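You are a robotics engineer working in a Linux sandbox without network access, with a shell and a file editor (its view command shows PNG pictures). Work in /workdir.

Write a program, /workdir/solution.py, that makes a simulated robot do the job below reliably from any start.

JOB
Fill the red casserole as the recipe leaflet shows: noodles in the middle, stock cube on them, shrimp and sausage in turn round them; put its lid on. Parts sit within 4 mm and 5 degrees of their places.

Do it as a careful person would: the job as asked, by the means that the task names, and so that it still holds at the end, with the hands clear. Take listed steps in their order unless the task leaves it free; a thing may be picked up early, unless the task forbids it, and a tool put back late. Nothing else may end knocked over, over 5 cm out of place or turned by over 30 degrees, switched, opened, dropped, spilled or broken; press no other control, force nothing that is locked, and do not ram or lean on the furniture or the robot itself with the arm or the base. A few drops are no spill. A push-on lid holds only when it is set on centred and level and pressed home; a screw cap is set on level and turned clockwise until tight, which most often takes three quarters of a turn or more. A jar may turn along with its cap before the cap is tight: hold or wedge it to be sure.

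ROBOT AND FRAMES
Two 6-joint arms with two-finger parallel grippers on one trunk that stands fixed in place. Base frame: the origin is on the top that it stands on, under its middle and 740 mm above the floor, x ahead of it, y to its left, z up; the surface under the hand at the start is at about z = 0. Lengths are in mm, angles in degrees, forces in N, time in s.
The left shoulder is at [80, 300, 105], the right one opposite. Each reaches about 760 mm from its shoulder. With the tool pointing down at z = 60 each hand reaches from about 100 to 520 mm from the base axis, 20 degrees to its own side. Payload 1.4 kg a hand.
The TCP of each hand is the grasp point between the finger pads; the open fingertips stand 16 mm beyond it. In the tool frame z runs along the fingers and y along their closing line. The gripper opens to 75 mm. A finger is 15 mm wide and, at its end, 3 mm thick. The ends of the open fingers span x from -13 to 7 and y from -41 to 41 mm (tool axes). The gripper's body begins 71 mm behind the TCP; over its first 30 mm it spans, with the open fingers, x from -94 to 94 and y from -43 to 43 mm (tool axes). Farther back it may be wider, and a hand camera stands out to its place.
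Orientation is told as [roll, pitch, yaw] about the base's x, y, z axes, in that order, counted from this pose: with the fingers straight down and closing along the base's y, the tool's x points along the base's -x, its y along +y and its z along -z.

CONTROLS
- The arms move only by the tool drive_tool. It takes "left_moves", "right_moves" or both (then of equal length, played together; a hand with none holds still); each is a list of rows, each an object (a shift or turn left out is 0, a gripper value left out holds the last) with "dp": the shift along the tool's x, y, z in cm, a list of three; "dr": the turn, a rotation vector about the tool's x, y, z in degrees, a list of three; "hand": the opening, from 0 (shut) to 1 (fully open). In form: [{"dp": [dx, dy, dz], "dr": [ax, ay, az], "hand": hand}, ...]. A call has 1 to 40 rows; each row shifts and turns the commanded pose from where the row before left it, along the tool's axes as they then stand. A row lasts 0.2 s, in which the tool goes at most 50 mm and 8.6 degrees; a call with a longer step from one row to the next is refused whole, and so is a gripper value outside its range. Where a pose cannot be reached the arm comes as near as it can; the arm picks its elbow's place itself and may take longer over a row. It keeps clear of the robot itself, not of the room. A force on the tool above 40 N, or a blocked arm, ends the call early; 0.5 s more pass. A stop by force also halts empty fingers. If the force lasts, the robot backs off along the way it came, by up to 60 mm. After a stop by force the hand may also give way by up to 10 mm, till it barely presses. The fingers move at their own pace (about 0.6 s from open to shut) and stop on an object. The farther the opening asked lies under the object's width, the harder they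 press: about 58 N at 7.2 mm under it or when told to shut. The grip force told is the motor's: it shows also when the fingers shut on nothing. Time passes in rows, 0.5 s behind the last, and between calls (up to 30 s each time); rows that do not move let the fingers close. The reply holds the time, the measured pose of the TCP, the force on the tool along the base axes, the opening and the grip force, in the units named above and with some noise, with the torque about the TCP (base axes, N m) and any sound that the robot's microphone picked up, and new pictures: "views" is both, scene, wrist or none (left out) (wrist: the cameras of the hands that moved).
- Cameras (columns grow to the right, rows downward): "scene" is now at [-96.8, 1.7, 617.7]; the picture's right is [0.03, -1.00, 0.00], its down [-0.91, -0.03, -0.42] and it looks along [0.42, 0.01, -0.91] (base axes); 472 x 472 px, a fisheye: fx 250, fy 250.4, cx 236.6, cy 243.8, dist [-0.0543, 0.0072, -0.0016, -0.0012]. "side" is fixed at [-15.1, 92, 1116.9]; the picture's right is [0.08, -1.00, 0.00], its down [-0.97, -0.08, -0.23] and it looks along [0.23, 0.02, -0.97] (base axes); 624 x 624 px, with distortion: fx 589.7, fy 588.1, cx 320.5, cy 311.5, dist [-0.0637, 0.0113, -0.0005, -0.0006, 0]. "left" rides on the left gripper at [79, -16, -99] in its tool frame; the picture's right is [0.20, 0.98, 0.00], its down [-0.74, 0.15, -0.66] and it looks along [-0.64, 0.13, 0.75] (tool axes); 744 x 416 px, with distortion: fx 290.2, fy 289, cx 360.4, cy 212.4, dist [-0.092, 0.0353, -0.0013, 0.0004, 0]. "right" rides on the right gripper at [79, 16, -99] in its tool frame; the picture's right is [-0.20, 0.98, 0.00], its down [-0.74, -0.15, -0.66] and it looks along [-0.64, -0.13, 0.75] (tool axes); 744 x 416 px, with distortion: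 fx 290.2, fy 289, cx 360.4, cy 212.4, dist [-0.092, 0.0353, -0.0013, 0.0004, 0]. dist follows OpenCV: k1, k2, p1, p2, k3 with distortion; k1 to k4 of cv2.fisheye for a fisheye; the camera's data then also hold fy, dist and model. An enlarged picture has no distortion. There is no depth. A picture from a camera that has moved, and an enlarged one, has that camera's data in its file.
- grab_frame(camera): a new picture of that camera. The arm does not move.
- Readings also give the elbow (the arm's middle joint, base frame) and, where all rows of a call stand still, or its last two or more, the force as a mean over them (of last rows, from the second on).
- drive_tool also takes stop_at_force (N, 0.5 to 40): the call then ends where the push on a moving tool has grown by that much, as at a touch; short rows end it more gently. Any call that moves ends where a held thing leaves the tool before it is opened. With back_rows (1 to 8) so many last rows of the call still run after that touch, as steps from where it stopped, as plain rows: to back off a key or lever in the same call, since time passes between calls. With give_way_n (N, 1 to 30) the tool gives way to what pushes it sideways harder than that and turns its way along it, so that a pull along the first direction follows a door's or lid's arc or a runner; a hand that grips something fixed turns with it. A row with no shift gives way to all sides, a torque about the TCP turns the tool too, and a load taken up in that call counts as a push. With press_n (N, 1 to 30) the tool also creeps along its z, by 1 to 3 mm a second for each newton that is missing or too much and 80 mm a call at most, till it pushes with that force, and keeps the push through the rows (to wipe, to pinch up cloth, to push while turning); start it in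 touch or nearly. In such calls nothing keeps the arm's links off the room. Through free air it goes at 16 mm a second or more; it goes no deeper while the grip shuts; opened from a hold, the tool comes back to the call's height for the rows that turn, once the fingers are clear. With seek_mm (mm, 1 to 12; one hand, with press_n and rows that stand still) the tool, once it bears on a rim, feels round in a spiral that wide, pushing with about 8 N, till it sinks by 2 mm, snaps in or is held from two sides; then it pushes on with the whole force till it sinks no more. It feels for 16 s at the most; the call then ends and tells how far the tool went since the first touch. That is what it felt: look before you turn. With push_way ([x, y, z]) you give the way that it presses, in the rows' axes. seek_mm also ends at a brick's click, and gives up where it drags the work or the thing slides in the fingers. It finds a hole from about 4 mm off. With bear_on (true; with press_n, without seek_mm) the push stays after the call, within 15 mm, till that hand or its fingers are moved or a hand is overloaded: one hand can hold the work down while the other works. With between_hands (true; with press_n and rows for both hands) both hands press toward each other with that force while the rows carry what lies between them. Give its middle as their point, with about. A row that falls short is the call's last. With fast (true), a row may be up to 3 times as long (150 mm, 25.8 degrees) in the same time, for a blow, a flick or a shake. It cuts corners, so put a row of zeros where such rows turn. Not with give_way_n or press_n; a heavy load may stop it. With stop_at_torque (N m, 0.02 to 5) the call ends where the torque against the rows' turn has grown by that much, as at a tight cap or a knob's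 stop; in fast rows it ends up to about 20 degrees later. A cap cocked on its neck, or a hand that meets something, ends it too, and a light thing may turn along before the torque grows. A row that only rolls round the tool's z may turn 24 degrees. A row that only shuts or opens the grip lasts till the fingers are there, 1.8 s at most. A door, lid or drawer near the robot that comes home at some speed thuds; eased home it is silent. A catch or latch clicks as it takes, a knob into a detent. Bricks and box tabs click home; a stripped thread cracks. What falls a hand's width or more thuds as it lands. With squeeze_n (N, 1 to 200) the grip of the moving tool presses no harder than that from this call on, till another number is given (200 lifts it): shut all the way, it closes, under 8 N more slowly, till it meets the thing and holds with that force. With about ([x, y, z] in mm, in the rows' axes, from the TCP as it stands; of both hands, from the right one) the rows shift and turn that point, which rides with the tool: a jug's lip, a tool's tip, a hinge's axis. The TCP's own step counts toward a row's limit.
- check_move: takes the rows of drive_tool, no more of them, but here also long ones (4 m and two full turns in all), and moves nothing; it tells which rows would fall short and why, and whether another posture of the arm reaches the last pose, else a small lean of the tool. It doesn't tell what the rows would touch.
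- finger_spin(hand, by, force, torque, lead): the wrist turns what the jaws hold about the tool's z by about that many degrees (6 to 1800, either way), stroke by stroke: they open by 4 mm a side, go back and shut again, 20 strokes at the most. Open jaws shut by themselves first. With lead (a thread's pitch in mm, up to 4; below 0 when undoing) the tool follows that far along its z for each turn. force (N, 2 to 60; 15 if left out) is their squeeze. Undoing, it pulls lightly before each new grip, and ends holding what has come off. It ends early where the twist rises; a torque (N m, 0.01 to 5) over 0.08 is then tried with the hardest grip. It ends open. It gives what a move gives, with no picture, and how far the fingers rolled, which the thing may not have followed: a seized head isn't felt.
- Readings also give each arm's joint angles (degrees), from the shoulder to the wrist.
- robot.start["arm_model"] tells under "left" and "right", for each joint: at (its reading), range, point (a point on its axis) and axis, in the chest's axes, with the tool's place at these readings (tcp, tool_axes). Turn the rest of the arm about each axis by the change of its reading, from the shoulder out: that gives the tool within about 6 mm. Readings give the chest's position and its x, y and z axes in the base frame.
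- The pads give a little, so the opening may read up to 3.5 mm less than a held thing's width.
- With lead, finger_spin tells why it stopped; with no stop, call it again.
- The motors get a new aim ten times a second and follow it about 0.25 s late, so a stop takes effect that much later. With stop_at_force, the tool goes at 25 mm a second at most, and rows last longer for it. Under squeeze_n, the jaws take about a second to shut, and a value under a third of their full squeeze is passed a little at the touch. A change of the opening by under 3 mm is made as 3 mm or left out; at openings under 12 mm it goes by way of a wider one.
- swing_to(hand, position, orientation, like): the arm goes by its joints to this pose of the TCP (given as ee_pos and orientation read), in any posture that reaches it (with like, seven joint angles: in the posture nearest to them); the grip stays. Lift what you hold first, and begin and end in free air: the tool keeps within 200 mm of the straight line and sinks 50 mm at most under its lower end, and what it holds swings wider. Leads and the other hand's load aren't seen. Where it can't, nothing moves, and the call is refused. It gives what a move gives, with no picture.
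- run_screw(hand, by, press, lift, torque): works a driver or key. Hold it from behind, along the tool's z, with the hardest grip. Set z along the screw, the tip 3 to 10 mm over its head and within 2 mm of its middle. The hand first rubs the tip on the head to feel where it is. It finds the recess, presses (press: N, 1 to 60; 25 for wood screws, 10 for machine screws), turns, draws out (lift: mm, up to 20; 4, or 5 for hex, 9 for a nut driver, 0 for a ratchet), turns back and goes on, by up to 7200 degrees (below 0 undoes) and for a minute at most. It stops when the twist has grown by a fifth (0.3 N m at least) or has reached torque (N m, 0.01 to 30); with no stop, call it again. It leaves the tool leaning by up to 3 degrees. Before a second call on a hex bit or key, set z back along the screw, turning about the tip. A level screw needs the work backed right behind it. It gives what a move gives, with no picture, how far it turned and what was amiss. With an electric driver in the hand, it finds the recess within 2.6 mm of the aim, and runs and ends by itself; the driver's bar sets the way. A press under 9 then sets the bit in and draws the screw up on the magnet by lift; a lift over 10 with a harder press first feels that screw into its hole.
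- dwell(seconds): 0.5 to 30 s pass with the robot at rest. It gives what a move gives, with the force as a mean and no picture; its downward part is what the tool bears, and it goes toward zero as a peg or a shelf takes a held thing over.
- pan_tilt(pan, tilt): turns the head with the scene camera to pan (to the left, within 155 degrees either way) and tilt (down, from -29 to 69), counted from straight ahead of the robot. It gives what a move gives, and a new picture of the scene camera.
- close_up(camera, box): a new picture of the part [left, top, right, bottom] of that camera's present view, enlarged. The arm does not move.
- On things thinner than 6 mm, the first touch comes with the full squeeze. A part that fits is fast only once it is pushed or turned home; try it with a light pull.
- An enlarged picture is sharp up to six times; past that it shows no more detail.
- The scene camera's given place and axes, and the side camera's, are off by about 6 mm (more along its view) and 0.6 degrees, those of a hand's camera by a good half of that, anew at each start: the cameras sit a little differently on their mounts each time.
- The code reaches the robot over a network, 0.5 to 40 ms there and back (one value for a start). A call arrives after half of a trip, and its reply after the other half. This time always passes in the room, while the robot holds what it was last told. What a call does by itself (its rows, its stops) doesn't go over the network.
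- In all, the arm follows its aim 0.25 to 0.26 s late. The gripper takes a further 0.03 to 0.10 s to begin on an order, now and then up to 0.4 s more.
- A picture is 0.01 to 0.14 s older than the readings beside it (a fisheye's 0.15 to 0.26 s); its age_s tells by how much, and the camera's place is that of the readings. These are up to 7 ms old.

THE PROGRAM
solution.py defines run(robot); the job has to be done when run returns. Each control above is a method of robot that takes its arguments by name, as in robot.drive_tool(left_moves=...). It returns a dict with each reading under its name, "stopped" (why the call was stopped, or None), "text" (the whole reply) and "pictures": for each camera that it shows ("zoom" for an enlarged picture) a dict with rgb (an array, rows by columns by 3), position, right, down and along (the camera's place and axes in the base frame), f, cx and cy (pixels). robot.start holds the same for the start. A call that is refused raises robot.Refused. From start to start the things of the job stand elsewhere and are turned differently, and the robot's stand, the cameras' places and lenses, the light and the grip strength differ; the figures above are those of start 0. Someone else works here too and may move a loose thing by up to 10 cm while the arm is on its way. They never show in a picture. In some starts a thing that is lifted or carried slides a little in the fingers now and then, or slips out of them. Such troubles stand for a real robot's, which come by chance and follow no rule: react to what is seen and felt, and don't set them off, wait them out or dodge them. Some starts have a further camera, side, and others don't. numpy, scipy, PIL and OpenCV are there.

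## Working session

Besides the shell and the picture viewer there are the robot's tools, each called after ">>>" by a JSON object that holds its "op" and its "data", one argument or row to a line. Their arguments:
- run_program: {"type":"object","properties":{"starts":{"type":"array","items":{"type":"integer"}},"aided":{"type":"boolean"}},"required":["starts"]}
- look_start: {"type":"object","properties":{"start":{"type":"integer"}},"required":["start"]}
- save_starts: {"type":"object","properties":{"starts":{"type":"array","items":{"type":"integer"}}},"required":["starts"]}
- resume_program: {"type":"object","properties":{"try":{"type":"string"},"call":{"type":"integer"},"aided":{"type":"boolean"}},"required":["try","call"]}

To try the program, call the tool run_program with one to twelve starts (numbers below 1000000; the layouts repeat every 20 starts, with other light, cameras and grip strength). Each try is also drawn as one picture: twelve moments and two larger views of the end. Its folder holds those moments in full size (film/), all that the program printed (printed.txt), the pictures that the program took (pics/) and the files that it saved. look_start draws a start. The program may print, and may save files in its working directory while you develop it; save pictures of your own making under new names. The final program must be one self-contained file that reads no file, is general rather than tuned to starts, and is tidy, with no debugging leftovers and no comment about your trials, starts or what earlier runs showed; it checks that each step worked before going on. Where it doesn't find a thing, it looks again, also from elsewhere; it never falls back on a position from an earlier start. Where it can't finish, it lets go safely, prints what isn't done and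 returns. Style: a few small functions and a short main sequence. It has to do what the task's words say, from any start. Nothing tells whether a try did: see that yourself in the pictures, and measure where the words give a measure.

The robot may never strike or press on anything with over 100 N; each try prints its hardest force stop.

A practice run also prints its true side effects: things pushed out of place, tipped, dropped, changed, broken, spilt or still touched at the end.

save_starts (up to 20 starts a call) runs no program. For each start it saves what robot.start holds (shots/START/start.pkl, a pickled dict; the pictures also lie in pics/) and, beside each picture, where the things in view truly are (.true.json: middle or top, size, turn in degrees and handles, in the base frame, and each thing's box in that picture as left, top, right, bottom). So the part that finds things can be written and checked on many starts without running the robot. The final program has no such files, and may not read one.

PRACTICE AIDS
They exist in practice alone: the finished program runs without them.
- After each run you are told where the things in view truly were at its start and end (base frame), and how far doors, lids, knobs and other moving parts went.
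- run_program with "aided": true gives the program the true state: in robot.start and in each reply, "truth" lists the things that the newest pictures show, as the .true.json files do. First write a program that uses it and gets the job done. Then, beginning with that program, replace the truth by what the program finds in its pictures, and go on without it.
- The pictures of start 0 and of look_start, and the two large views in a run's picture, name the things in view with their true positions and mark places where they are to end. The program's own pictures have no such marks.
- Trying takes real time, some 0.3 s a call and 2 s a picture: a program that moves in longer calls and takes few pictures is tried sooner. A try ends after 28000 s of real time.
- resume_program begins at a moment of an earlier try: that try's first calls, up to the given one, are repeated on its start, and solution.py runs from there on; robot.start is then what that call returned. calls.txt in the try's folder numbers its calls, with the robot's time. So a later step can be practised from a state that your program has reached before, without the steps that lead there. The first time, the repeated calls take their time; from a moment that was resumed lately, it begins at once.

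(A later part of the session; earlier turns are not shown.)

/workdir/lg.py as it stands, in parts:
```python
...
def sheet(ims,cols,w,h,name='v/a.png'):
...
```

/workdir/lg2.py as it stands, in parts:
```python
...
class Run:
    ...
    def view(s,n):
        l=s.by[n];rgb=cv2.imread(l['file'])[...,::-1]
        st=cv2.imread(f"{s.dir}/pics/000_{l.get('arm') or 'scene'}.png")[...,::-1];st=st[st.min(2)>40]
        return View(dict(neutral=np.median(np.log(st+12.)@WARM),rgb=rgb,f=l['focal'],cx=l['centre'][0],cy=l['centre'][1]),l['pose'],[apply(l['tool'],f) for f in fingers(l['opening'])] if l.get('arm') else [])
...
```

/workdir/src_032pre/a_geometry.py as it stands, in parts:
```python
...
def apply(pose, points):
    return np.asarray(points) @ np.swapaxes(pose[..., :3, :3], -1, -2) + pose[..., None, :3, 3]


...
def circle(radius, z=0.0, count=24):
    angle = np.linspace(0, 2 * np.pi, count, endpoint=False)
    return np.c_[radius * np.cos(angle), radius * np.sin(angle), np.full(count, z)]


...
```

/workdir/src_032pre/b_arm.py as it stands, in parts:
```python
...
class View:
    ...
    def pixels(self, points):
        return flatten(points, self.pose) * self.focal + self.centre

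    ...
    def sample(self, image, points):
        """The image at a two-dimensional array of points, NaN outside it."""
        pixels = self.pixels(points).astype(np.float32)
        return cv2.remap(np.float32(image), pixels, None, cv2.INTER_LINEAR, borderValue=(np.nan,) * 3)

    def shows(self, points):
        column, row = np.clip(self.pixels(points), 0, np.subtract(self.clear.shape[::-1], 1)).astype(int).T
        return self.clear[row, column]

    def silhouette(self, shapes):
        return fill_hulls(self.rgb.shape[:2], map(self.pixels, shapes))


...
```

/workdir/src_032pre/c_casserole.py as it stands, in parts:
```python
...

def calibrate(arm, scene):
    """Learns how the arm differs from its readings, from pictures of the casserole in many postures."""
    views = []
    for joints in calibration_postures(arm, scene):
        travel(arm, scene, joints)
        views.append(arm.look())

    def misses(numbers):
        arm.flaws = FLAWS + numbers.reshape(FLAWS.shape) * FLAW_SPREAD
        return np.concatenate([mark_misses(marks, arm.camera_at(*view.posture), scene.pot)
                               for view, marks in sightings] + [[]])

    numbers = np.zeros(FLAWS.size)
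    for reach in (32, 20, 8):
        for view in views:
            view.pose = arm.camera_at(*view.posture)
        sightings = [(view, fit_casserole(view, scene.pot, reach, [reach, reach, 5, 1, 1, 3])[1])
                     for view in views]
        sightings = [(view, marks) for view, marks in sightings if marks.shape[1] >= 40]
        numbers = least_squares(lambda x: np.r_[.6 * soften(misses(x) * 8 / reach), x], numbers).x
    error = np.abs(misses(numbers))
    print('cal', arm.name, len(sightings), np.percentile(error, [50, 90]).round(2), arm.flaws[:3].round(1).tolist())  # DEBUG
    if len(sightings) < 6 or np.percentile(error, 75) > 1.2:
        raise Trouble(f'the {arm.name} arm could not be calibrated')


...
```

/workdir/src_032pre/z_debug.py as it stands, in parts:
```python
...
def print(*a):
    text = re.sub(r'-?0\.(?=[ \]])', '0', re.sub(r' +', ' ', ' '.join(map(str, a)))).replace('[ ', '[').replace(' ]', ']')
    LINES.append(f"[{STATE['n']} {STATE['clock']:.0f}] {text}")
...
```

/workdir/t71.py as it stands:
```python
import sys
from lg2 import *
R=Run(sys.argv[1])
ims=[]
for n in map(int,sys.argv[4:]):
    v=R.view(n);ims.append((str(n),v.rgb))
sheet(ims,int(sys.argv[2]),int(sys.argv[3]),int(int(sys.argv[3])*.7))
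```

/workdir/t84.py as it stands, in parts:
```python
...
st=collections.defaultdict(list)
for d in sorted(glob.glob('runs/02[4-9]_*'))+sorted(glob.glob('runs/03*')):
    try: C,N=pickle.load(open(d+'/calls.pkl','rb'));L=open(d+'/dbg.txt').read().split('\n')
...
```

```bash
cd /workdir; python3 score.py runs/032_* | cut -c1-200; cut -c1-210 runs/032_start119/dbg.txt | head -90
```

```text
032_start119 no8.2/1! no3.7/-1 sh250.8/-174! sh257.6/96! sh151.1/6! sh139.2/-84! sa189.4! sa297.2! sa306.7! sa203.9! st353.2/-36! lid252.0 z29 t0
032_start61 no1.8/-1 no0.9/2 sh2.4/0 sh1.8/1 sh2.7/-1 sh1.0/0 sa2.2 sa0.8 sa2.1 sa1.3 st1.0/1 lid2.2 z89 t0
032_start80 no0.2/0 no1.6/0 sh0.7/1 sh1.1/1 sh0.7/2 sh1.6/-1 sa2.9 sa0.7 sa2.6 sa1.6 st0.0/-1 lid2.2 z89 t0
032_start84 no1.2/1 no3.1/2 sh0.7/1 sh1.1/0 sh0.3/2 sh2.0/0 sa1.3 sa1.0 sa1.6 sa1.6 st0.0/1 lid2.8 z89 t0
032_start87 no2.7/1 no1.9/2 sh1.9/0 sh1.5/0 sh2.3/2 sh0.8/2 sa0.7 sa3.6 sa3.6 sa2.5 st1.0/1 lid2.0 z89 t0
032_start88 no1.6/-4 no2.2/-1 sh0.9/2 sh0.7/2 sh1.7/1 sh0.9/-2 sa1.3 sa1.3 sa3.0 sa2.1 st2.2/0 lid2.2 z89 t0
032_start89 no1.3/0 no1.0/0 sh0.7/0 sh2.1/1 sh0.3/2 sh1.1/0 sa1.2 sa1.2 sa1.6 sa1.0 st0.0/0 lid1.0 z89 t0
032_start91 no0.5/-3 no1.8/-1 sh2.2/1 sh2.9/0 sh1.3/2 sh3.2/0 sa1.6 sa2.5 sa0.7 sa1.6 st1.4/0 lid2.0 z89 t0
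032_start95 no0.2/1 no0.8/0 sh1.7/0 sh0.7/1 sh0.3/2 sh0.7/0 sa1.6 sa1.2 sa3.0 sa2.0 st1.4/1 lid1.4 z89 t0
032_start96 no3.0/-2 no2.4/-1 sh1.9/1 sh0.9/1 sh0.9/0 sh113.9/-90! sa294.9! sa386.6! sa349.4! sa244.1! st364.6/42! lid274.6 z29 t0
032_start97 no1.2/1 no3.0/2 sh0.9/-1 sh3.4/1 sh0.9/-1 sh1.3/1 sa1.6 sa2.7 sa2.0 sa0.7 st1.4/-1 lid2.0 z89 t0
032_start98 no0.9/0 no0.3/1 sh2.2/2 sh1.8/1 sh1.7/3 sh1.8/2 sa1.6 sa1.3 sa2.7 sa0.2 st0.0/1 lid1.0 z89 t0
[26 38] cal left 9 [0.2 0.8] [[20.7, 5.6, -4.1, -0.1, -0.3, -0.0], [-2.0, -0.9, -1.0, 0.3, -0.1, 0.0], [-0.3, -0.2, -0.1, 6.0, -1.1, -2.2]]
[49 81] cal right 10 [0.1 0.4] [[-5.5, -2.6, -0.6, -0.1, -1.2, 0.0], [0.8, -2.2, -8.8, -0.0, -0.1, -0.1], [0.1, 0.7, -0.6, -0.5, -0.7, 5.1]]
[57 89] 
[58 89]  move noodle block [278. -49. 21.] left 4 -> [267. 131. 17.] 0.0
[60 97]  size noodle block [2.4 0.7 -0.2] 0.51
[68 109]  meas noo tilt 0.0 q 0.49 <-1.8 0.4 -0.0 -0 t0>
[68 109]  hover [-0.9 1.2 0.3 0 0 0.6] cost 9 tool 12.0
[74 115]  grip 43.2 of 46.0 left [0.8 0.2 -0.2 0 0.7 0] <-1.8 0.4 -0.0 -0 t0> <0.2 0.4 -0.0 -0 t0>
[77 122]  held [-2.4 1.5 -2. -1.2 1.1 -0.9] 0.68 43.0 <-0.1 0.9 0.1 0 t0>
[77 122]  ring [-0.2 -0.4 0.3 0 -0.2 -0.3] 40
[87 134]  down [0.6 0.4 0.1 0 -0.2 0.2] error [0 0 0] <2.0 -0.2 1.0 0 t1> <2.0 -0.2 0.0 0 t0>
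[90 139]  ring [0.4 -0.1 1.3 0.1 -0.1 0.2] 100
[92 142]  ring [1.6 -0.2 1.2 0 -0.2 0.2] 79
[92 142]  insp
[104 146] 
[105 146]  move noodle block [555. -138. 12.] right 10 -> [267. 131. 17.] 0.0
[107 154]  size noodle block [5.4 -1.2 -0.1] 0.82
[116 169]  meas noo tilt 0.0 q 0.77 <-1.5 0.4 1.2 0 t0>
[116 169]  hover [-0.5 0.4 -1.2 0 0 0.2] cost 12 tool 20.0
[123 177]  grip 43.0 of 46.0 left [-3. -0.3 -2.2 -0.2 -0.8 0.1] <-1.5 0.4 1.2 0 t0> <-1.5 1.4 1.2 0 t0>
[126 189]  held [-0.3 3.8 -1.5 0.4 0 0.9] 0.69 43.0 <-0.9 2.0 1.7 -0 t4>
[126 189]  ring [0.4 0.3 0.3 0 0 0] 55
[131 195]  LACK [1.8 2. -20.1 -0.1] 3.0
[131 195] Looking again: the right hand does not get down
[151 221]  ring [0.8 -0.7 0.8 0.1 -0.1 0.2] 99
[151 221]  insp
[152 226] 
[153 226]  move noodle block [283. -59. 21.] left 5 -> [267. 179. 17.] 0.0
[155 231]  size noodle block [3.2 0.9 -0.1] 0.71
[166 246]  meas noo tilt 0.0 q 0.73 <-3.1 0.8 0.0 -1 t0>
[166 246]  hover [-1.7 0.2 0.1 0 0 -0.2] cost 6 tool 12.0
[172 252]  grip 43.4 of 46.0 left [0.1 -0.5 1.9 0.5 0.4 0] <-3.1 0.8 0.0 -1 t0> <-1.1 -1.2 0.0 -1 t0>
[175 260]  held [-0.4 3.8 -2.8 -0.3 -1.3 -2.8] 0.79 43.2 <2.4 0.3 0.3 -1 t1>
[175 260]  ring [0.1 -0.8 0.4 0 -0.2 0.7] 43
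[181 270]  down [-0.5 -0.4 -0.2 -0.6 0.6 -0.2] error [0 0 0] <3.0 1.2 0.0 -1 t1> <3.0 2.2 0.0 -1 t0>
[184 274]  ring [0.5 0 1. 0.1 -0.1 0.2] 102
[186 277]  ring [1.6 0 1.2 0 -0.2 0.2] 81
[186 277]  insp
[198 281] 
[230 359] Looking again: no noodle block is to be seen
[244 374]  ring [0.7 -0.5 0.7 0.1 -0.1 0.2] 110
[244 374]  insp
[245 378] 
[276 454] Looking again: no noodle block is to be seen
[290 469]  ring [0.7 -0.5 0.7 0.1 -0.1 0.2] 110
[290 469]  insp
[291 473] 
[322 550] Looking again: no noodle block is to be seen
[336 565]  ring [0.8 -0.5 0.5 0.1 -0.1 0.2] 101
[336 565]  insp
[337 569] 
[368 649] Looking again: no noodle block is to be seen
[382 663]  ring [0.9 -0.2 0.8 0.1 -0.1 0.2] 100
[382 663]  insp
[383 667] 
[401 714]  move noodle block [375. -246. 12.] right 26 -> [285. -64. 21.] 0.0
[403 722]  size noodle block [-1.8 -2.6 0] 0.06
[403 722] Looking again: the noodle block is not where it was
[417 738]  ring [0.7 -0.4 0.8 0.1 -0.1 0.2] 101
[417 738]  insp
[418 742] 
[449 819] Looking again: no noodle block is to be seen
[463 834]  ring [0.8 -0.7 0.5 0.1 -0.2 0.1] 101
[463 834]  insp
[464 838] 
[495 915] Looking again: no noodle block is to be seen
[509 930]  ring [0.7 -0.3 0.7 0.1 -0.1 0.1] 100
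[509 930]  insp
[510 934] 
[541 1007] Looking again: no noodle block is to be seen
[555 1018]  ring [0.8 -0.6 0.8 0.1 -0.1 0.2] 99
[555 1018]  insp
[556 1022] 
[587 1090] Looking again: no noodle block is to be seen
[601 1101]  ring [0.6 -0.6 0.7 0.1 -0.1 0.2] 100
[601 1101]  insp
[602 1105] 
[633 1174] Looking again: no noodle block is to be seen
[647 1186]  ring [0.9 -0.8 0.5 0.1 -0.1 0.2] 108
[647 1186]  insp
[648 1190] 
[679 1258] Looking again: no noodle block is to be seen
[693 1270]  ring [0.8 -0.4 0.7 0.1 -0.1 0.2] 99
[693 1270]  insp
[694 1274] 
[725 1343] Looking again: no noodle block is to be seen
[739 1355]  ring [0.9 -0.7 0.4 0.1 -0.1 0.2] 101
[739 1355]  insp
[740 1359] 
[771 1428] Looking again: no noodle block is to be seen
```

```bash
cd /workdir && python3 t71.py 032_start119 3 600 60 68 90 92 184 244 2>&1 | tail -3
```

```text
(no output)
```

View /workdir/v/a.png

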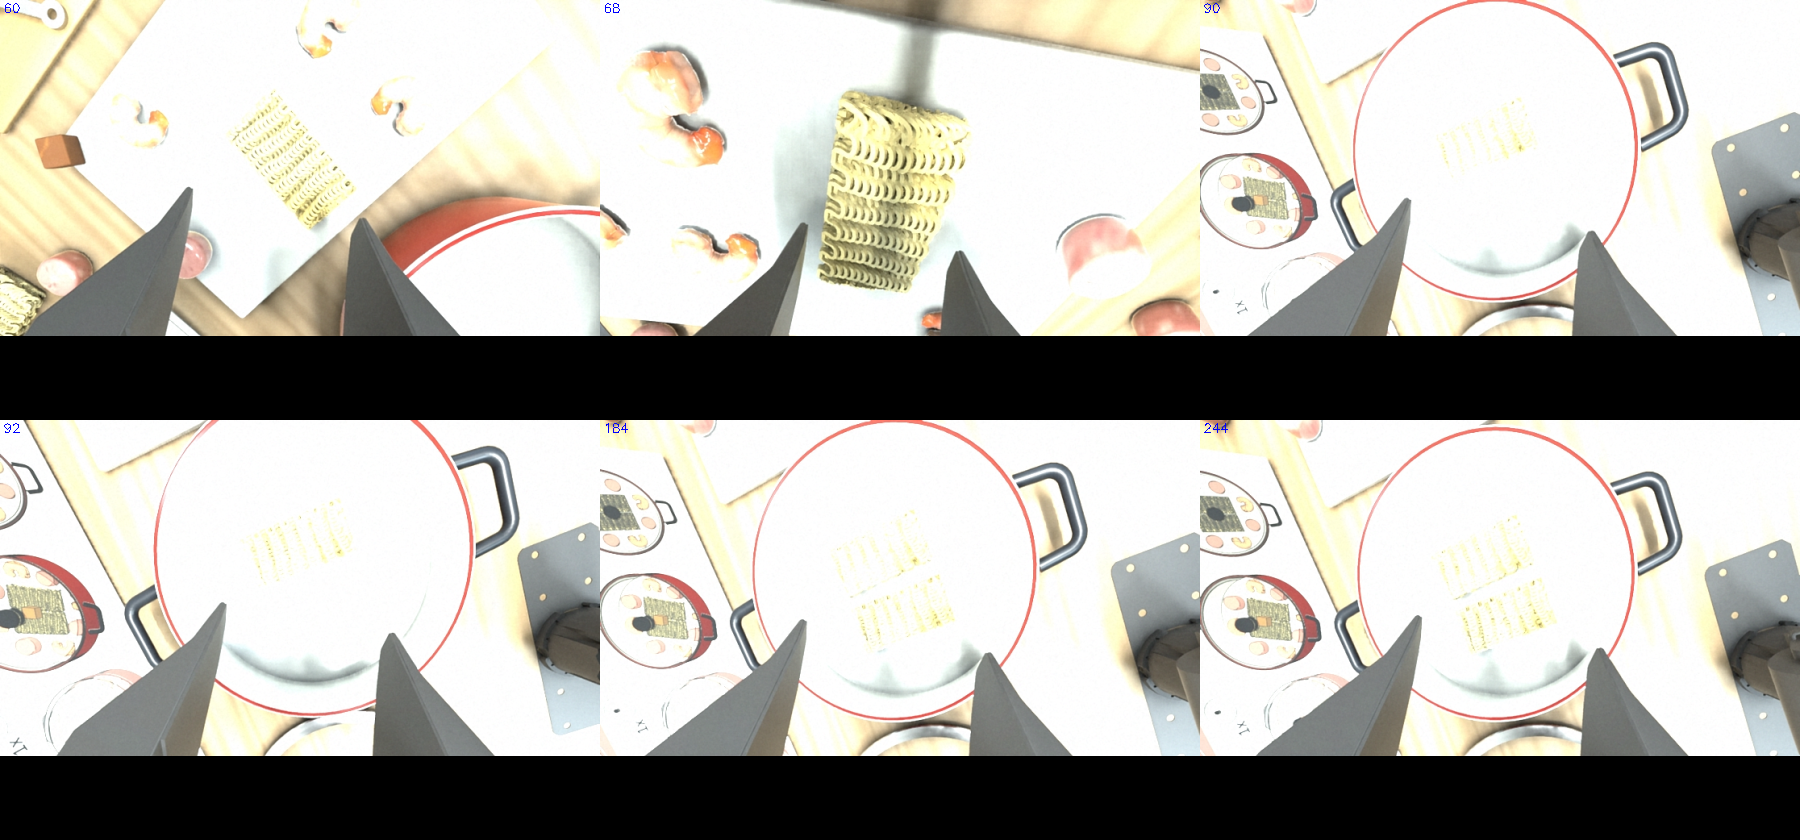

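```bash
cd /workdir && cat > t77.py <<'E'
import sys
from lg2 import *
for r in sorted(glob.glob('runs/02[7-9]_*')+glob.glob('runs/03*')):
    try: R=Run(r[5:])
    except Exception as e: continue
    out=[]
    for arm in ('left','right',None):
        st=cv2.imread(f"{R.dir}/pics/000_{arm or 'scene'}.png")
        ls=[l for l in R.log if l.get('arm')==arm and ('calibrate' in l['by'] or arm is None) and 'file' in l][:10 if arm else 2][-10 if arm else -1:]
        vals=[]
        for l in ls:
            v=R.view(l['n']);p=apply(R.pot0,np.vstack([circle(r_,5) for r_ in (20,40,60)]));s=v.shows(p)&v.silhouette([apply(R.pot0,circle(104,68))])[tuple(np.clip(v.pixels(p),0,np.subtract(v.clear.shape[::-1],1)).astype(int).T[::-1])]
            if s.sum()>10: vals.append(np.nanmedian(v.sample(v.rgb,p[s][None])[0],0))
        out.append(f"{arm or 'head'} start {np.median(st):.0f} floor {np.median(vals,0).round() if vals else None}")
    print(r[5:],' | '.join(out))
E
python3 t77.py
```

```text
028_start40 left start 167 floor [215. 239. 252.] | right start 125 floor [217. 230. 235.] | head start 162 floor [249. 254. 254.]
028_start42 left start 120 floor [206. 212. 211.] | right start 111 floor [213. 216. 222.] | head start 140 floor [217. 213. 212.]
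028_start43 left start 147 floor [190. 193. 185.] | right start 105 floor [206. 207. 201.] | head start 155 floor [233. 240. 238.]
028_start46 left start 120 floor [180. 189. 191.] | right start 150 floor [209. 222. 230.] | head start 130 floor [189. 196. 199.]
028_start49 left start 117 floor [218. 208. 196.] | right start 128 floor [226. 226. 222.] | head start 164 floor [233. 226. 216.]
028_start53 left start 123 floor [216. 215. 204.] | right start 141 floor [254. 254. 254.] | head start 164 floor [239. 239. 227.]
029_start41 left start 152 floor [186. 196. 191.] | right start 129 floor [186. 190. 185.] | head start 167 floor [236. 246. 245.]
029_start44 left start 86 floor [140. 154. 155.] | right start 124 floor [207. 213. 209.] | head start 145 floor [200. 214. 212.]
029_start45 left start 130 floor [217. 219. 217.] | right start 111 floor [203. 209. 208.] | head start 164 floor [208. 222. 230.]
029_start47 left start 127 floor [220. 231. 231.] | right start 111 floor [230. 229. 221.] | head start 140 floor [210. 217. 213.]
029_start48 left start 139 floor [217. 220. 220.] | right start 119 floor [244. 241. 237.] | head start 160 floor [253. 252. 249.]
029_start50 left start 175 floor [199. 224. 234.] | right start 117 floor [228. 239. 243.] | head start 162 floor [232. 255. 255.]
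029_start51 left start 137 floor [240. 246. 246.] | right start 110 floor [222. 226. 229.] | head start 214 floor [254. 255. 255.]
029_start52 left start 129 floor [224. 229. 233.] | right start 122 floor [253. 253. 254.] | head start 150 floor [194. 208. 219.]
029_start54 left start 166 floor [233. 240. 234.] | right start 126 floor [251. 249. 239.] | head start 154 floor [212. 219. 207.]
029_start57 left start 142 floor [209. 226. 235.] | right start 103 floor [221. 232. 236.] | head start 166 floor [230. 252. 251.]
029_start58 left start 111 floor [209. 213. 210.] | right start 114 floor [204. 219. 221.] | head start 159 floor [231. 235. 229.]
029_start59 left start 122 floor [178. 170. 155.] | right start 129 floor [236. 228. 205.] | head start 151 floor [246. 239. 217.]
030_start51 left start 137 floor [246. 252. 252.] | right start 110 floor [233. 239. 242.] | head start 214 floor [254. 255. 255.]
030_start52 left start 129 floor [229. 234. 239.] | right start 122 floor [252. 253. 253.] | head start 150 floor [194. 208. 219.]
030_start55 left start 135 floor [207. 208. 197.] | right start 124 floor [232. 239. 230.] | head start 143 floor [230. 231. 217.]
030_start56 left start 127 floor [239. 240. 229.] | right start 118 floor [254. 253. 241.] | head start 167 floor [231. 224. 202.]
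030_start60 left start 137 floor [216. 222. 220.] | right start 118 floor [232. 242. 239.] | head start 148 floor [202. 212. 210.]
030_start62 left start 137 floor [197. 209. 213.] | right start 120 floor [204. 225. 232.] | head start 149 floor [227. 243. 246.]
030_start63 left start 141 floor [184. 186. 178.] | right start 132 floor [219. 218. 209.] | head start 142 floor [223. 224. 215.]
030_start66 left start 118 floor [218. 225. 218.] | right start 124 floor [222. 227. 219.] | head start 169 floor [245. 249. 245.]
030_start68 left start 158 floor [211. 219. 223.] | right start 126 floor [234. 242. 240.] | head start 153 floor [239. 249. 250.]
030_start69 left start 114 floor [224. 228. 223.] | right start 129 floor [232. 235. 232.] | head start 162 floor [255. 255. 255.]
030_start73 left start 130 floor [214. 206. 196.] | right start 117 floor [247. 246. 236.] | head start 154 floor [231. 228. 220.]
030_start79 left start 127 floor [205. 215. 212.] | right start 123 floor [254. 254. 254.] | head start 168 floor [235. 245. 242.]
031_start61 left start 177 floor [242. 255. 255.] | right start 106 floor [224. 232. 228.] | head start 168 floor [213. 226. 225.]
031_start64 left start 124 floor [217. 217. 212.] | right start 100 floor [207. 209. 204.] | head start 145 floor [229. 223. 210.]
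031_start65 left start 114 floor [221. 223. 218.] | right start 115 floor [226. 236. 237.] | head start 144 floor [197. 200. 196.]
031_start67 left start 120 floor [208. 215. 215.] | right start 104 floor [238. 243. 245.] | head start 146 floor [225. 223. 217.]
031_start70 left start 154 floor [232. 241. 241.] | right start 127 floor [227. 234. 234.] | head start 152 floor [207. 214. 210.]
031_start71 left start 112 floor [220. 221. 215.] | right start 119 floor [225. 233. 230.] | head start 158 floor [223. 231. 228.]
031_start72 left start 141 floor [200. 208. 210.] | right start 95 floor [211. 222. 222.] | head start 133 floor [225. 221. 216.]
031_start74 left start 148 floor [206. 210. 206.] | right start 129 floor [211. 220. 222.] | head start 150 floor [229. 235. 232.]
031_start77 left start 133 floor [242. 249. 248.] | right start 112 floor [249. 231. 217.] | head start 167 floor [240. 251. 250.]
031_start78 left start 117 floor [204. 209. 220.] | right start 101 floor [178. 193. 208.] | head start 157 floor [218. 231. 242.]
031_start79 left start 127 floor [205. 215. 212.] | right start 123 floor [254. 255. 254.] | head start 168 floor [234. 245. 242.]
031_start99 left start 120 floor [199. 209. 202.] | right start 113 floor [236. 242. 242.] | head start 153 floor [232. 237. 237.]
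032_start119 left start 253 floor [255. 254. 254.] | right start 122 floor [238. 253. 254.] | head start 162 floor [216. 224. 214.]
032_start61 left start 177 floor [223. 247. 248.] | right start 106 floor [224. 232. 228.] | head start 168 floor [215. 228. 227.]
032_start80 left start 155 floor [233. 232. 222.] | right start 126 floor [246. 238. 229.] | head start 151 floor [238. 237. 232.]
032_start84 left start 144 floor [254. 253. 246.] | right start 114 floor [234. 241. 238.] | head start 157 floor [231. 229. 218.]
032_start87 left start 122 floor [212. 215. 210.] | right start 101 floor [223. 235. 235.] | head start 149 floor [212. 219. 215.]
032_start88 left start 131 floor [224. 236. 236.] | right start 110 floor [228. 235. 241.] | head start 156 floor [244. 250. 251.]
032_start89 left start 136 floor [217. 224. 218.] | right start 136 floor [255. 255. 254.] | head start 164 floor [228. 238. 231.]
032_start91 left start 110 floor [224. 223. 221.] | right start 109 floor [228. 230. 225.] | head start 148 floor [231. 226. 215.]
032_start95 left start 116 floor [219. 230. 230.] | right start 124 floor [255. 252. 232.] | head start 128 floor [204. 201. 197.]
032_start96 left start 126 floor [223. 226. 227.] | right start 109 floor [203. 217. 227.] | head start 159 floor [195. 204. 213.]
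032_start97 left start 134 floor [250. 245. 240.] | right start 113 floor [238. 250. 249.] | head start 164 floor [246. 242. 233.]
032_start98 left start 124 floor [235. 230. 225.] | right start 94 floor [172. 173. 166.] | head start 145 floor [203. 205. 197.]
```

```bash
cd /workdir && python3 - <<'E'
from lg2 import *
R=Run('032_start119')
ims=[(n,cv2.imread(f'{R.dir}/pics/000_{n}.png')[...,::-1].astype(np.float32)) for n in ('left','right','scene')]
ns=[l['n'] for l in R.log if l.get('arm')=='right' and 'calibrate' in l['by']][3:4]+[126]+[l['n'] for l in R.log if l.get('arm') is None and l['n']>186 and 'find_casserole' in l['by']][1:2]
ims+=[(str(n),R.view(n).rgb) for n in ns]
sheet(ims,3,600,420)
E
```

```text
(no output)
```

View /workdir/v/a.png

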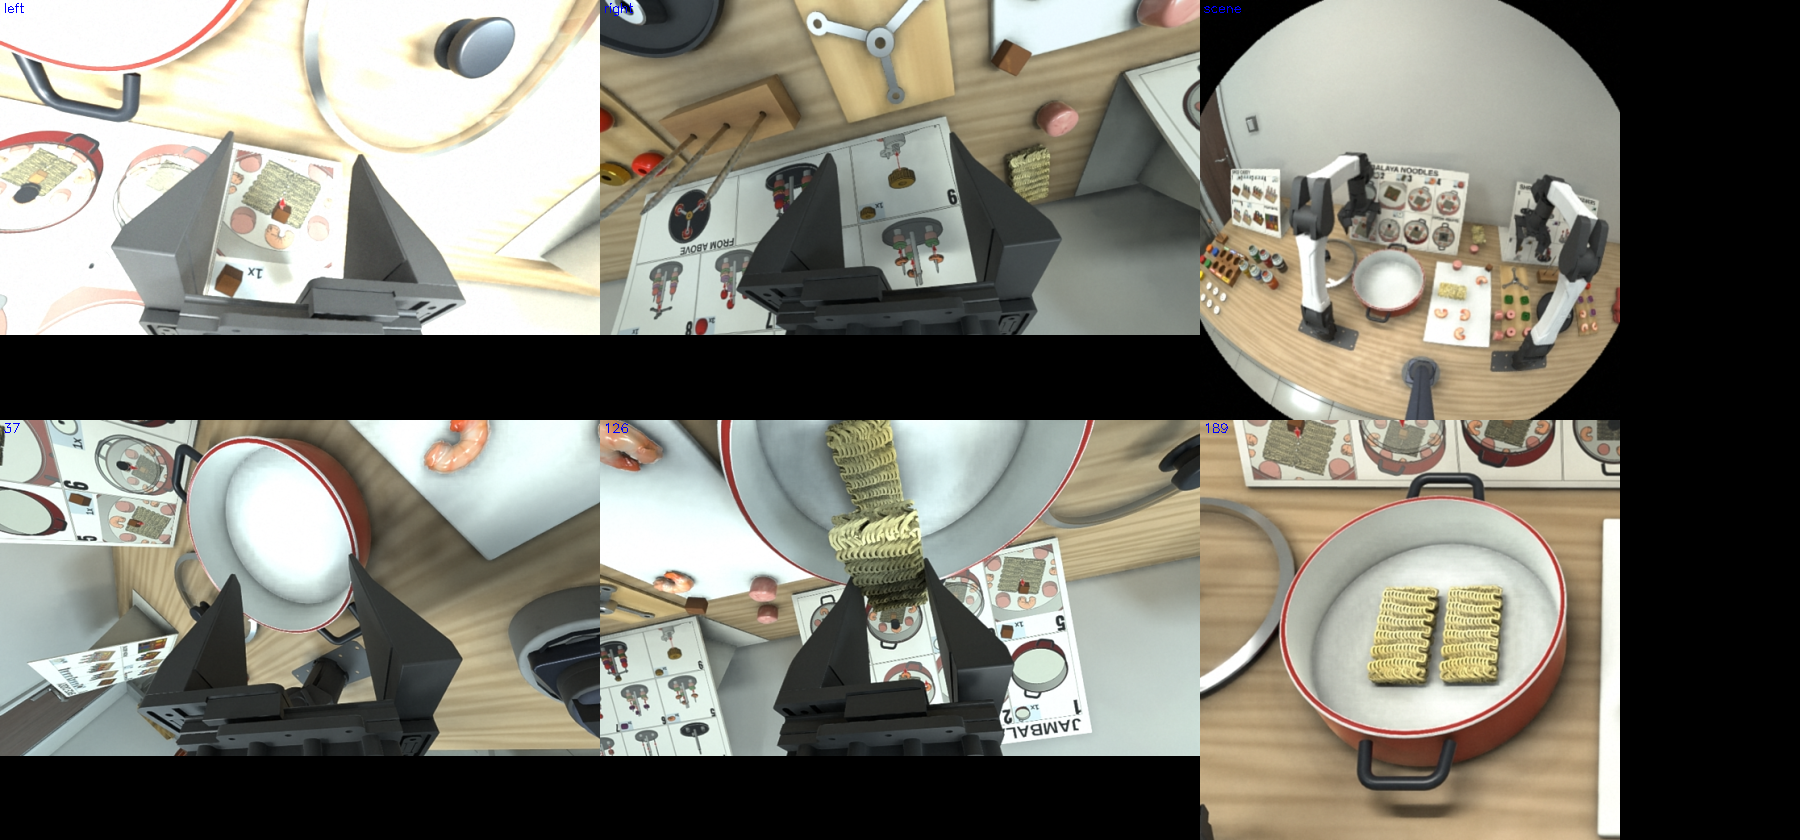

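```bash
cd /workdir && grep -n "" runs/032_start96/dbg.txt | cut -d: -f2- | cut -c1-190 | sed -n '30,150p' | grep -v "ring \["
```

```text
[173 252]  meas noo tilt 0.0 q 0.77 <0.4 1.4 0.7 0 t0>
[173 252]  hover [1.8 0.6 -0.6 0 0 -0.1] cost 6 tool 12.0
[183 262]  grip 43.2 of 46.0 left [-0.7 -0.5 -0.1 -0.4 0.6 0.1] <0.4 1.4 0.7 0 t0> <0.4 1.4 0.7 -1 t0>
[186 269]  held [-1.2 1. 0.8 -3.6 -1.7 -1.3] 0.65 43.2 <0.9 1.0 1.5 -0 t0>
[196 282]  down [0.5 0.5 -0.7 -0.4 0.3 0] error [0 0 0] <-0.0 0.7 0.0 0 t0> <-0.0 0.7 0.0 0 t0>
[201 287]  insp no0.8<0.3 0.1 0.2 0 t0>
[207 291] no0.64 no2.81
[207 291]  push 0 left [23. 0] 11.3 7.92 5.0 <0.3 -11.2 0.2 0 t0>
[219 316]  pushed <-0.7 1.8 0.2 -2 t0>
[224 321]  insp no0.9<0.2 -0.6 0.4 0 t0>
[230 326] no0.68 no0.67
[230 326]  push 2.1 left [0 -45.] 4.2 0.27 5.0 <-2.0 -0.5 1.1 0 t0>
[249 359]  pushed <1.0 -0.5 1.1 -1 t0>
[254 365]  insp no0.9<0.3 -0.5 0.6 0 t0>
[260 370] no0.41 no0.65
[261 370]  move shrimp [335. -29. 17.] left 31 -> [313. 223. 12.] 0.0
[263 379]  size shrimp [-0.8 -0.3 0.1] 0.9
[271 391]  meas shr tilt 0.0 q 0.88 <0.8 -0.1 -0.4 2 t0>
[271 391]  hover [-0.1 1.2 -0.5 0 0 -1.7] cost 29 tool 0.0
[283 403]  grip 38.1 of 41.3 left [-0.4 -1.3 -1. 0.1 0.2 -0.1] <0.8 -0.1 -0.4 2 t0> <0.8 -0.1 -0.4 2 t0>
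[286 410]  held [0.3 -0.9 -1.2 2.5 -1.5 -2.] 0.9 38.4 <-1.2 -1.2 -1.9 2 t2>
[294 422]  down [0.4 0 0.2 -0.1 0.2 -0.1] error [0 0 0] <-0.9 -0.3 -0.5 1 t0> <-0.9 -0.3 -0.5 1 t0>
[300 428]  insp sh0.8<0.9 0.2 -0.5 0 t0>
[306 434] no0.41 no0.64 sh0.47
[307 434]  move shrimp [273. -93. 17.] left 34 -> [263. 120 12.] 0.0
[309 442]  size shrimp [-1.1 0.2 0.2] 0.89
[315 455]  meas shr tilt 0.0 q 0.88 <0.6 -0.2 -0.8 2 t0>
[315 455]  hover [-1.2 -0.3 0 0 0 -1.5] cost 32 tool 0.0
[329 468]  grip 38.4 of 41.3 left [1.3 -2.4 -1. -0.4 0.4 -0.1] <0.6 -0.2 -0.8 2 t0> <-3.4 -2.2 0.2 1 t1>
[332 475]  held [0.9 -0.7 -1.7 3.2 -0.3 -1.3] 0.89 38.4 <0.1 0.6 -0.3 1 t2>
[339 487]  down [0.6 0.6 0.2 0.9 -0.4 0.1] error [0 0 0] <-0.7 2.1 0.5 1 t1> <-1.7 2.1 -0.5 1 t0>
[346 492]  insp sh0.9<0.3 -0.8 -0.6 0 t0>
[352 498] no0.43 no0.61 sh0.44 sh0.89
[353 498]  move shrimp [261. 123. 13.] left 36 -> [263. 120 12.] 0.0
[355 505]  size shrimp [1.6 -0.2 -0.1] 0.88
[361 515]  meas shr tilt 0.0 q 0.88 <-1.8 1.4 0.1 -0 t0>
[361 515]  hover [-2. -0.7 -0.6 0 0 -0.4] cost 31 tool 0.0
[370 524]  grip 38.4 of 41.3 left [-0.2 -1.7 -1.1 0.1 0.6 0] <-1.8 1.4 0.1 -0 t0> <-1.8 0.4 0.1 -0 t0>
[373 529]  held [1.1 0.7 -1.5 1.4 -0.2 -2.9] 0.87 37.8 <-0.1 0.0 -0.3 -1 t1>
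[379 538]  down [-0.2 -0.2 0 0.6 -0.4 -0.1] error [2.1 -2.3 0.6] <0.3 -0.9 0.5 0 t1> <0.3 -0.9 -0.5 0 t0>
[386 543]  insp sh0.9<0.3 -0.8 -0.5 0 t0>
[392 550] no0.57 no0.74 sh0.41 sh0.10
[393 550]  move shrimp [336. -103. 17.] right 78 -> [195. -85. 8.] 0.0
[396 570]  size shrimp [-1.1 -2.8 0.2] 0.87
[402 587]  meas shr tilt 0.0 q 0.88 <2.1 1.2 -1.2 2 t0>
[402 587]  hover [0.9 0.5 0.1 0 0 -1.2] cost 75 tool 0.0
[408 593]  grip 39.0 of 42.5 left [-0.4 -0.3 -0.5 0.4 0.6 0.2] <2.1 1.2 -1.2 2 t0> <1.1 0.2 -1.2 3 t0>
[409 596] STOP stopped in row 9 (right hand): the held thing left the tool; the commanded pose is now the measured one [] [39.5 21.7 76. 85.6 0.8 -39.6] [39.3 23.9 76.4 84.3 0 -40.3]
[410 597] Looking again: the right arm was stopped: stopped in row 9 (right hand): the held thing left the tool; the commanded pose is now the measured one
[427 622]  insp sh0.9<0.3 -0.7 -0.5 0 t0>
[428 628] no0.58 no0.75 sh0.46 sh0.06
[429 628]  move shrimp [332. -124. 17.] left 83 -> [165. -55. 8.] 0.0
[431 646]  size shrimp [3. 0.9 0.1] 0.71
[441 664]  meas shr tilt 0.0 q 0.66 <-0.6 1.1 -1.4 -164 t172>
[441 664]  hover [-1.9 -2.7 -0.3 0 0 2.1] cost 83 tool 0.0
[450 675]  grip 39.0 of 42.7 left [-0.3 -0.5 -1.1 0 -0.5 -0.1] <-0.6 1.1 -1.4 -164 t172> <0.5 0.1 -1.4 -163 t172>
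[453 685]  held [1.8 -0.6 -0.8 -0.3 2.6 -0.4] 0.69 39.0 <1.1 -0.1 -1.7 -163 t171>
[464 700]  down [-0.9 -0.1 0 -0.4 -0.1 0.2] error [0 0 0] <3.8 1.1 -1.5 -163 t173> <3.8 1.1 -1.5 -163 t172>
[476 705] no0.58 no0.75 sh0.46 sh0.06
[477 705]  move shrimp [230 -12. 12.] right 102 -> [390 -100 16.] 0.0
[480 721]  size shrimp [-1.1 0.3 -0.1] 0.74
[486 736]  meas shr tilt 29.0 q 0.77 <0.5 -0.4 -1.0 1 t32>
[486 736]  hover [1.1 0.2 2.1 -9.4 27. 0.8] cost 102 tool 34.0
[492 752]  meas shr tilt 29.0 q 0.79 <-0.0 -1.1 -2.0 2 t32>
[492 752]  hover [-0.7 -0.9 0.6 0.9 0.5 -1.2] cost 84 tool 16.0
[499 761]  grip 33.3 of 36.9 left [-0.4 0.2 0.3 -0.1 0.2 -0.3] <-0.0 -1.1 -2.0 2 t32> <1.0 -0.1 -1.0 0 t33>
[502 766]  held [0 -0.9 -0.7 -1.7 2.8 0.5] 0.6 33.3 <2.0 0.7 -2.0 2 t5>
[514 780]  down [-0.3 -0.5 1.4 0.1 0.1 -0.1] error [0 0 0] <2.8 0.2 -0.5 0 t0> <1.8 0.2 -0.5 0 t0>
[526 785] no0.58 no0.75 sh0.46 sh0.06
[527 785]  move shrimp [285. -100 17.] left 52 -> [367. 71. 12.] 0.0
[530 802]  size shrimp [2.4 1. 0.1] 0.88
[538 823]  meas shr tilt 0.0 q 0.85 <-0.7 -0.6 -1.5 0 t0>
[538 823]  hover [-0.3 0.2 0.8 0 0 0.1] cost 47 tool 41.0
[543 829]  grip 38.4 of 41.8 left [-0.3 1.1 0.6 0.1 0.1 0.1] <-0.7 -0.6 -1.5 0 t0> <-0.7 -0.6 -1.5 0 t0>
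[546 836]  held [1. -0.6 -1.4 0.6 2. 0.3] 0.65 38.4 <-0.4 -2.4 -1.4 -1 t1>
[559 851]  down [-2.3 1.2 0.8 -0.4 1.1 0.2] error [0 0 0] <-0.1 -3.7 0.5 0 t2> <0.9 -3.7 -0.5 -1 t0>
[568 860]  insp sh0.9<0.4 0.1 -0.6 1 t0>
[580 867] no0.57 no0.71 sh0.48 sh0.10 sh0.96
[581 867]  move shrimp [367. 67. 13.] left 155 -> [390 -100 16.] 0.0
[583 878]  size shrimp [1.9 1.1 -0.2] 0.88
[584 878] Looking again: the fingers have no room beside the shrimp
[604 895]  insp sh0.9<0.2 0.0 -0.5 1 t0>
[605 902] no0.58 no0.71 sh0.52 sh0.08 sh0.94
[606 902]  move shrimp [368. 67. 13.] left 225 -> [390 -100 16.] 0.0
[608 909]  size shrimp [1.9 1.3 -0.1] 0.88
[616 924]  meas shr tilt 0.0 q 0.67 <-1.1 -0.7 -0.3 -2 t0>
[616 924]  hover [0.5 0.7 -0.2 0 0 1.3] cost 223 tool 34.0
[624 938]  meas shr tilt 0.0 q 0.83 <-1.3 -0.9 0.1 -1 t0>
[624 938]  hover [-0.2 -0.3 -0.4 0 0 -0.4] cost 230 tool 41.0
[632 946]  grip 36.5 of 40.8 left [-1.8 1.4 -0.2 -0.9 0.5 0.5] <-1.3 -0.9 0.1 -1 t0> <2.7 -0.9 0.1 -3 t0>
[635 952]  held [-1.2 0.3 -1.2 -0.7 -0.9 -2.] 0.91 36.5 <2.7 0.2 -0.1 -3 t1>
[645 965]  down [0.1 0.7 0.1 -0.3 0.2 0.3] error [1.5 0.9 1.7] <4.8 1.2 0.5 -1 t1> <4.8 1.2 -0.5 -1 t0>
[652 970]  insp sh0.9<0.4 -0.9 -0.4 1 t0>
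[664 976] no0.57 no0.72 sh0.42 sh0.12
[665 976]  move shrimp [394. -98. 17.] left 51 -> [416. 174. 12.] 0.0
[667 992]  size shrimp [1.2 1. 0.1] 0.9
[675 1009]  meas shr tilt 0.0 q 0.84 <0.4 0.2 -1.5 -0 t0>
[675 1009]  hover [1.8 0.7 0.8 0 0 0.3] cost 48 tool 41.0
[681 1016]  grip 39.0 of 41.8 left [0.4 -0.8 -1.5 -0.3 0.6 0.1] <0.4 0.2 -1.5 -0 t0> <-0.6 0.2 -1.5 1 t0>
[684 1022]  held [2.5 -0.3 -0.5 -0.6 -3.7 0] 0.51 39.0 <0.1 1.5 -1.4 1 t3>
[694 1035]  down [0.3 0.6 0.3 0.2 0.3 0.1] error [0 0 0] <-0.3 1.9 -0.5 1 t1> <-0.3 1.9 -0.5 1 t0>
[702 1040]  insp sh0.9<0.3 -0.0 -0.6 0 t0>
[714 1046] no0.58 no0.67 sh0.41 sh0.09 sh0.50
[756 1146] Looking again: no shrimp is to be seen
```

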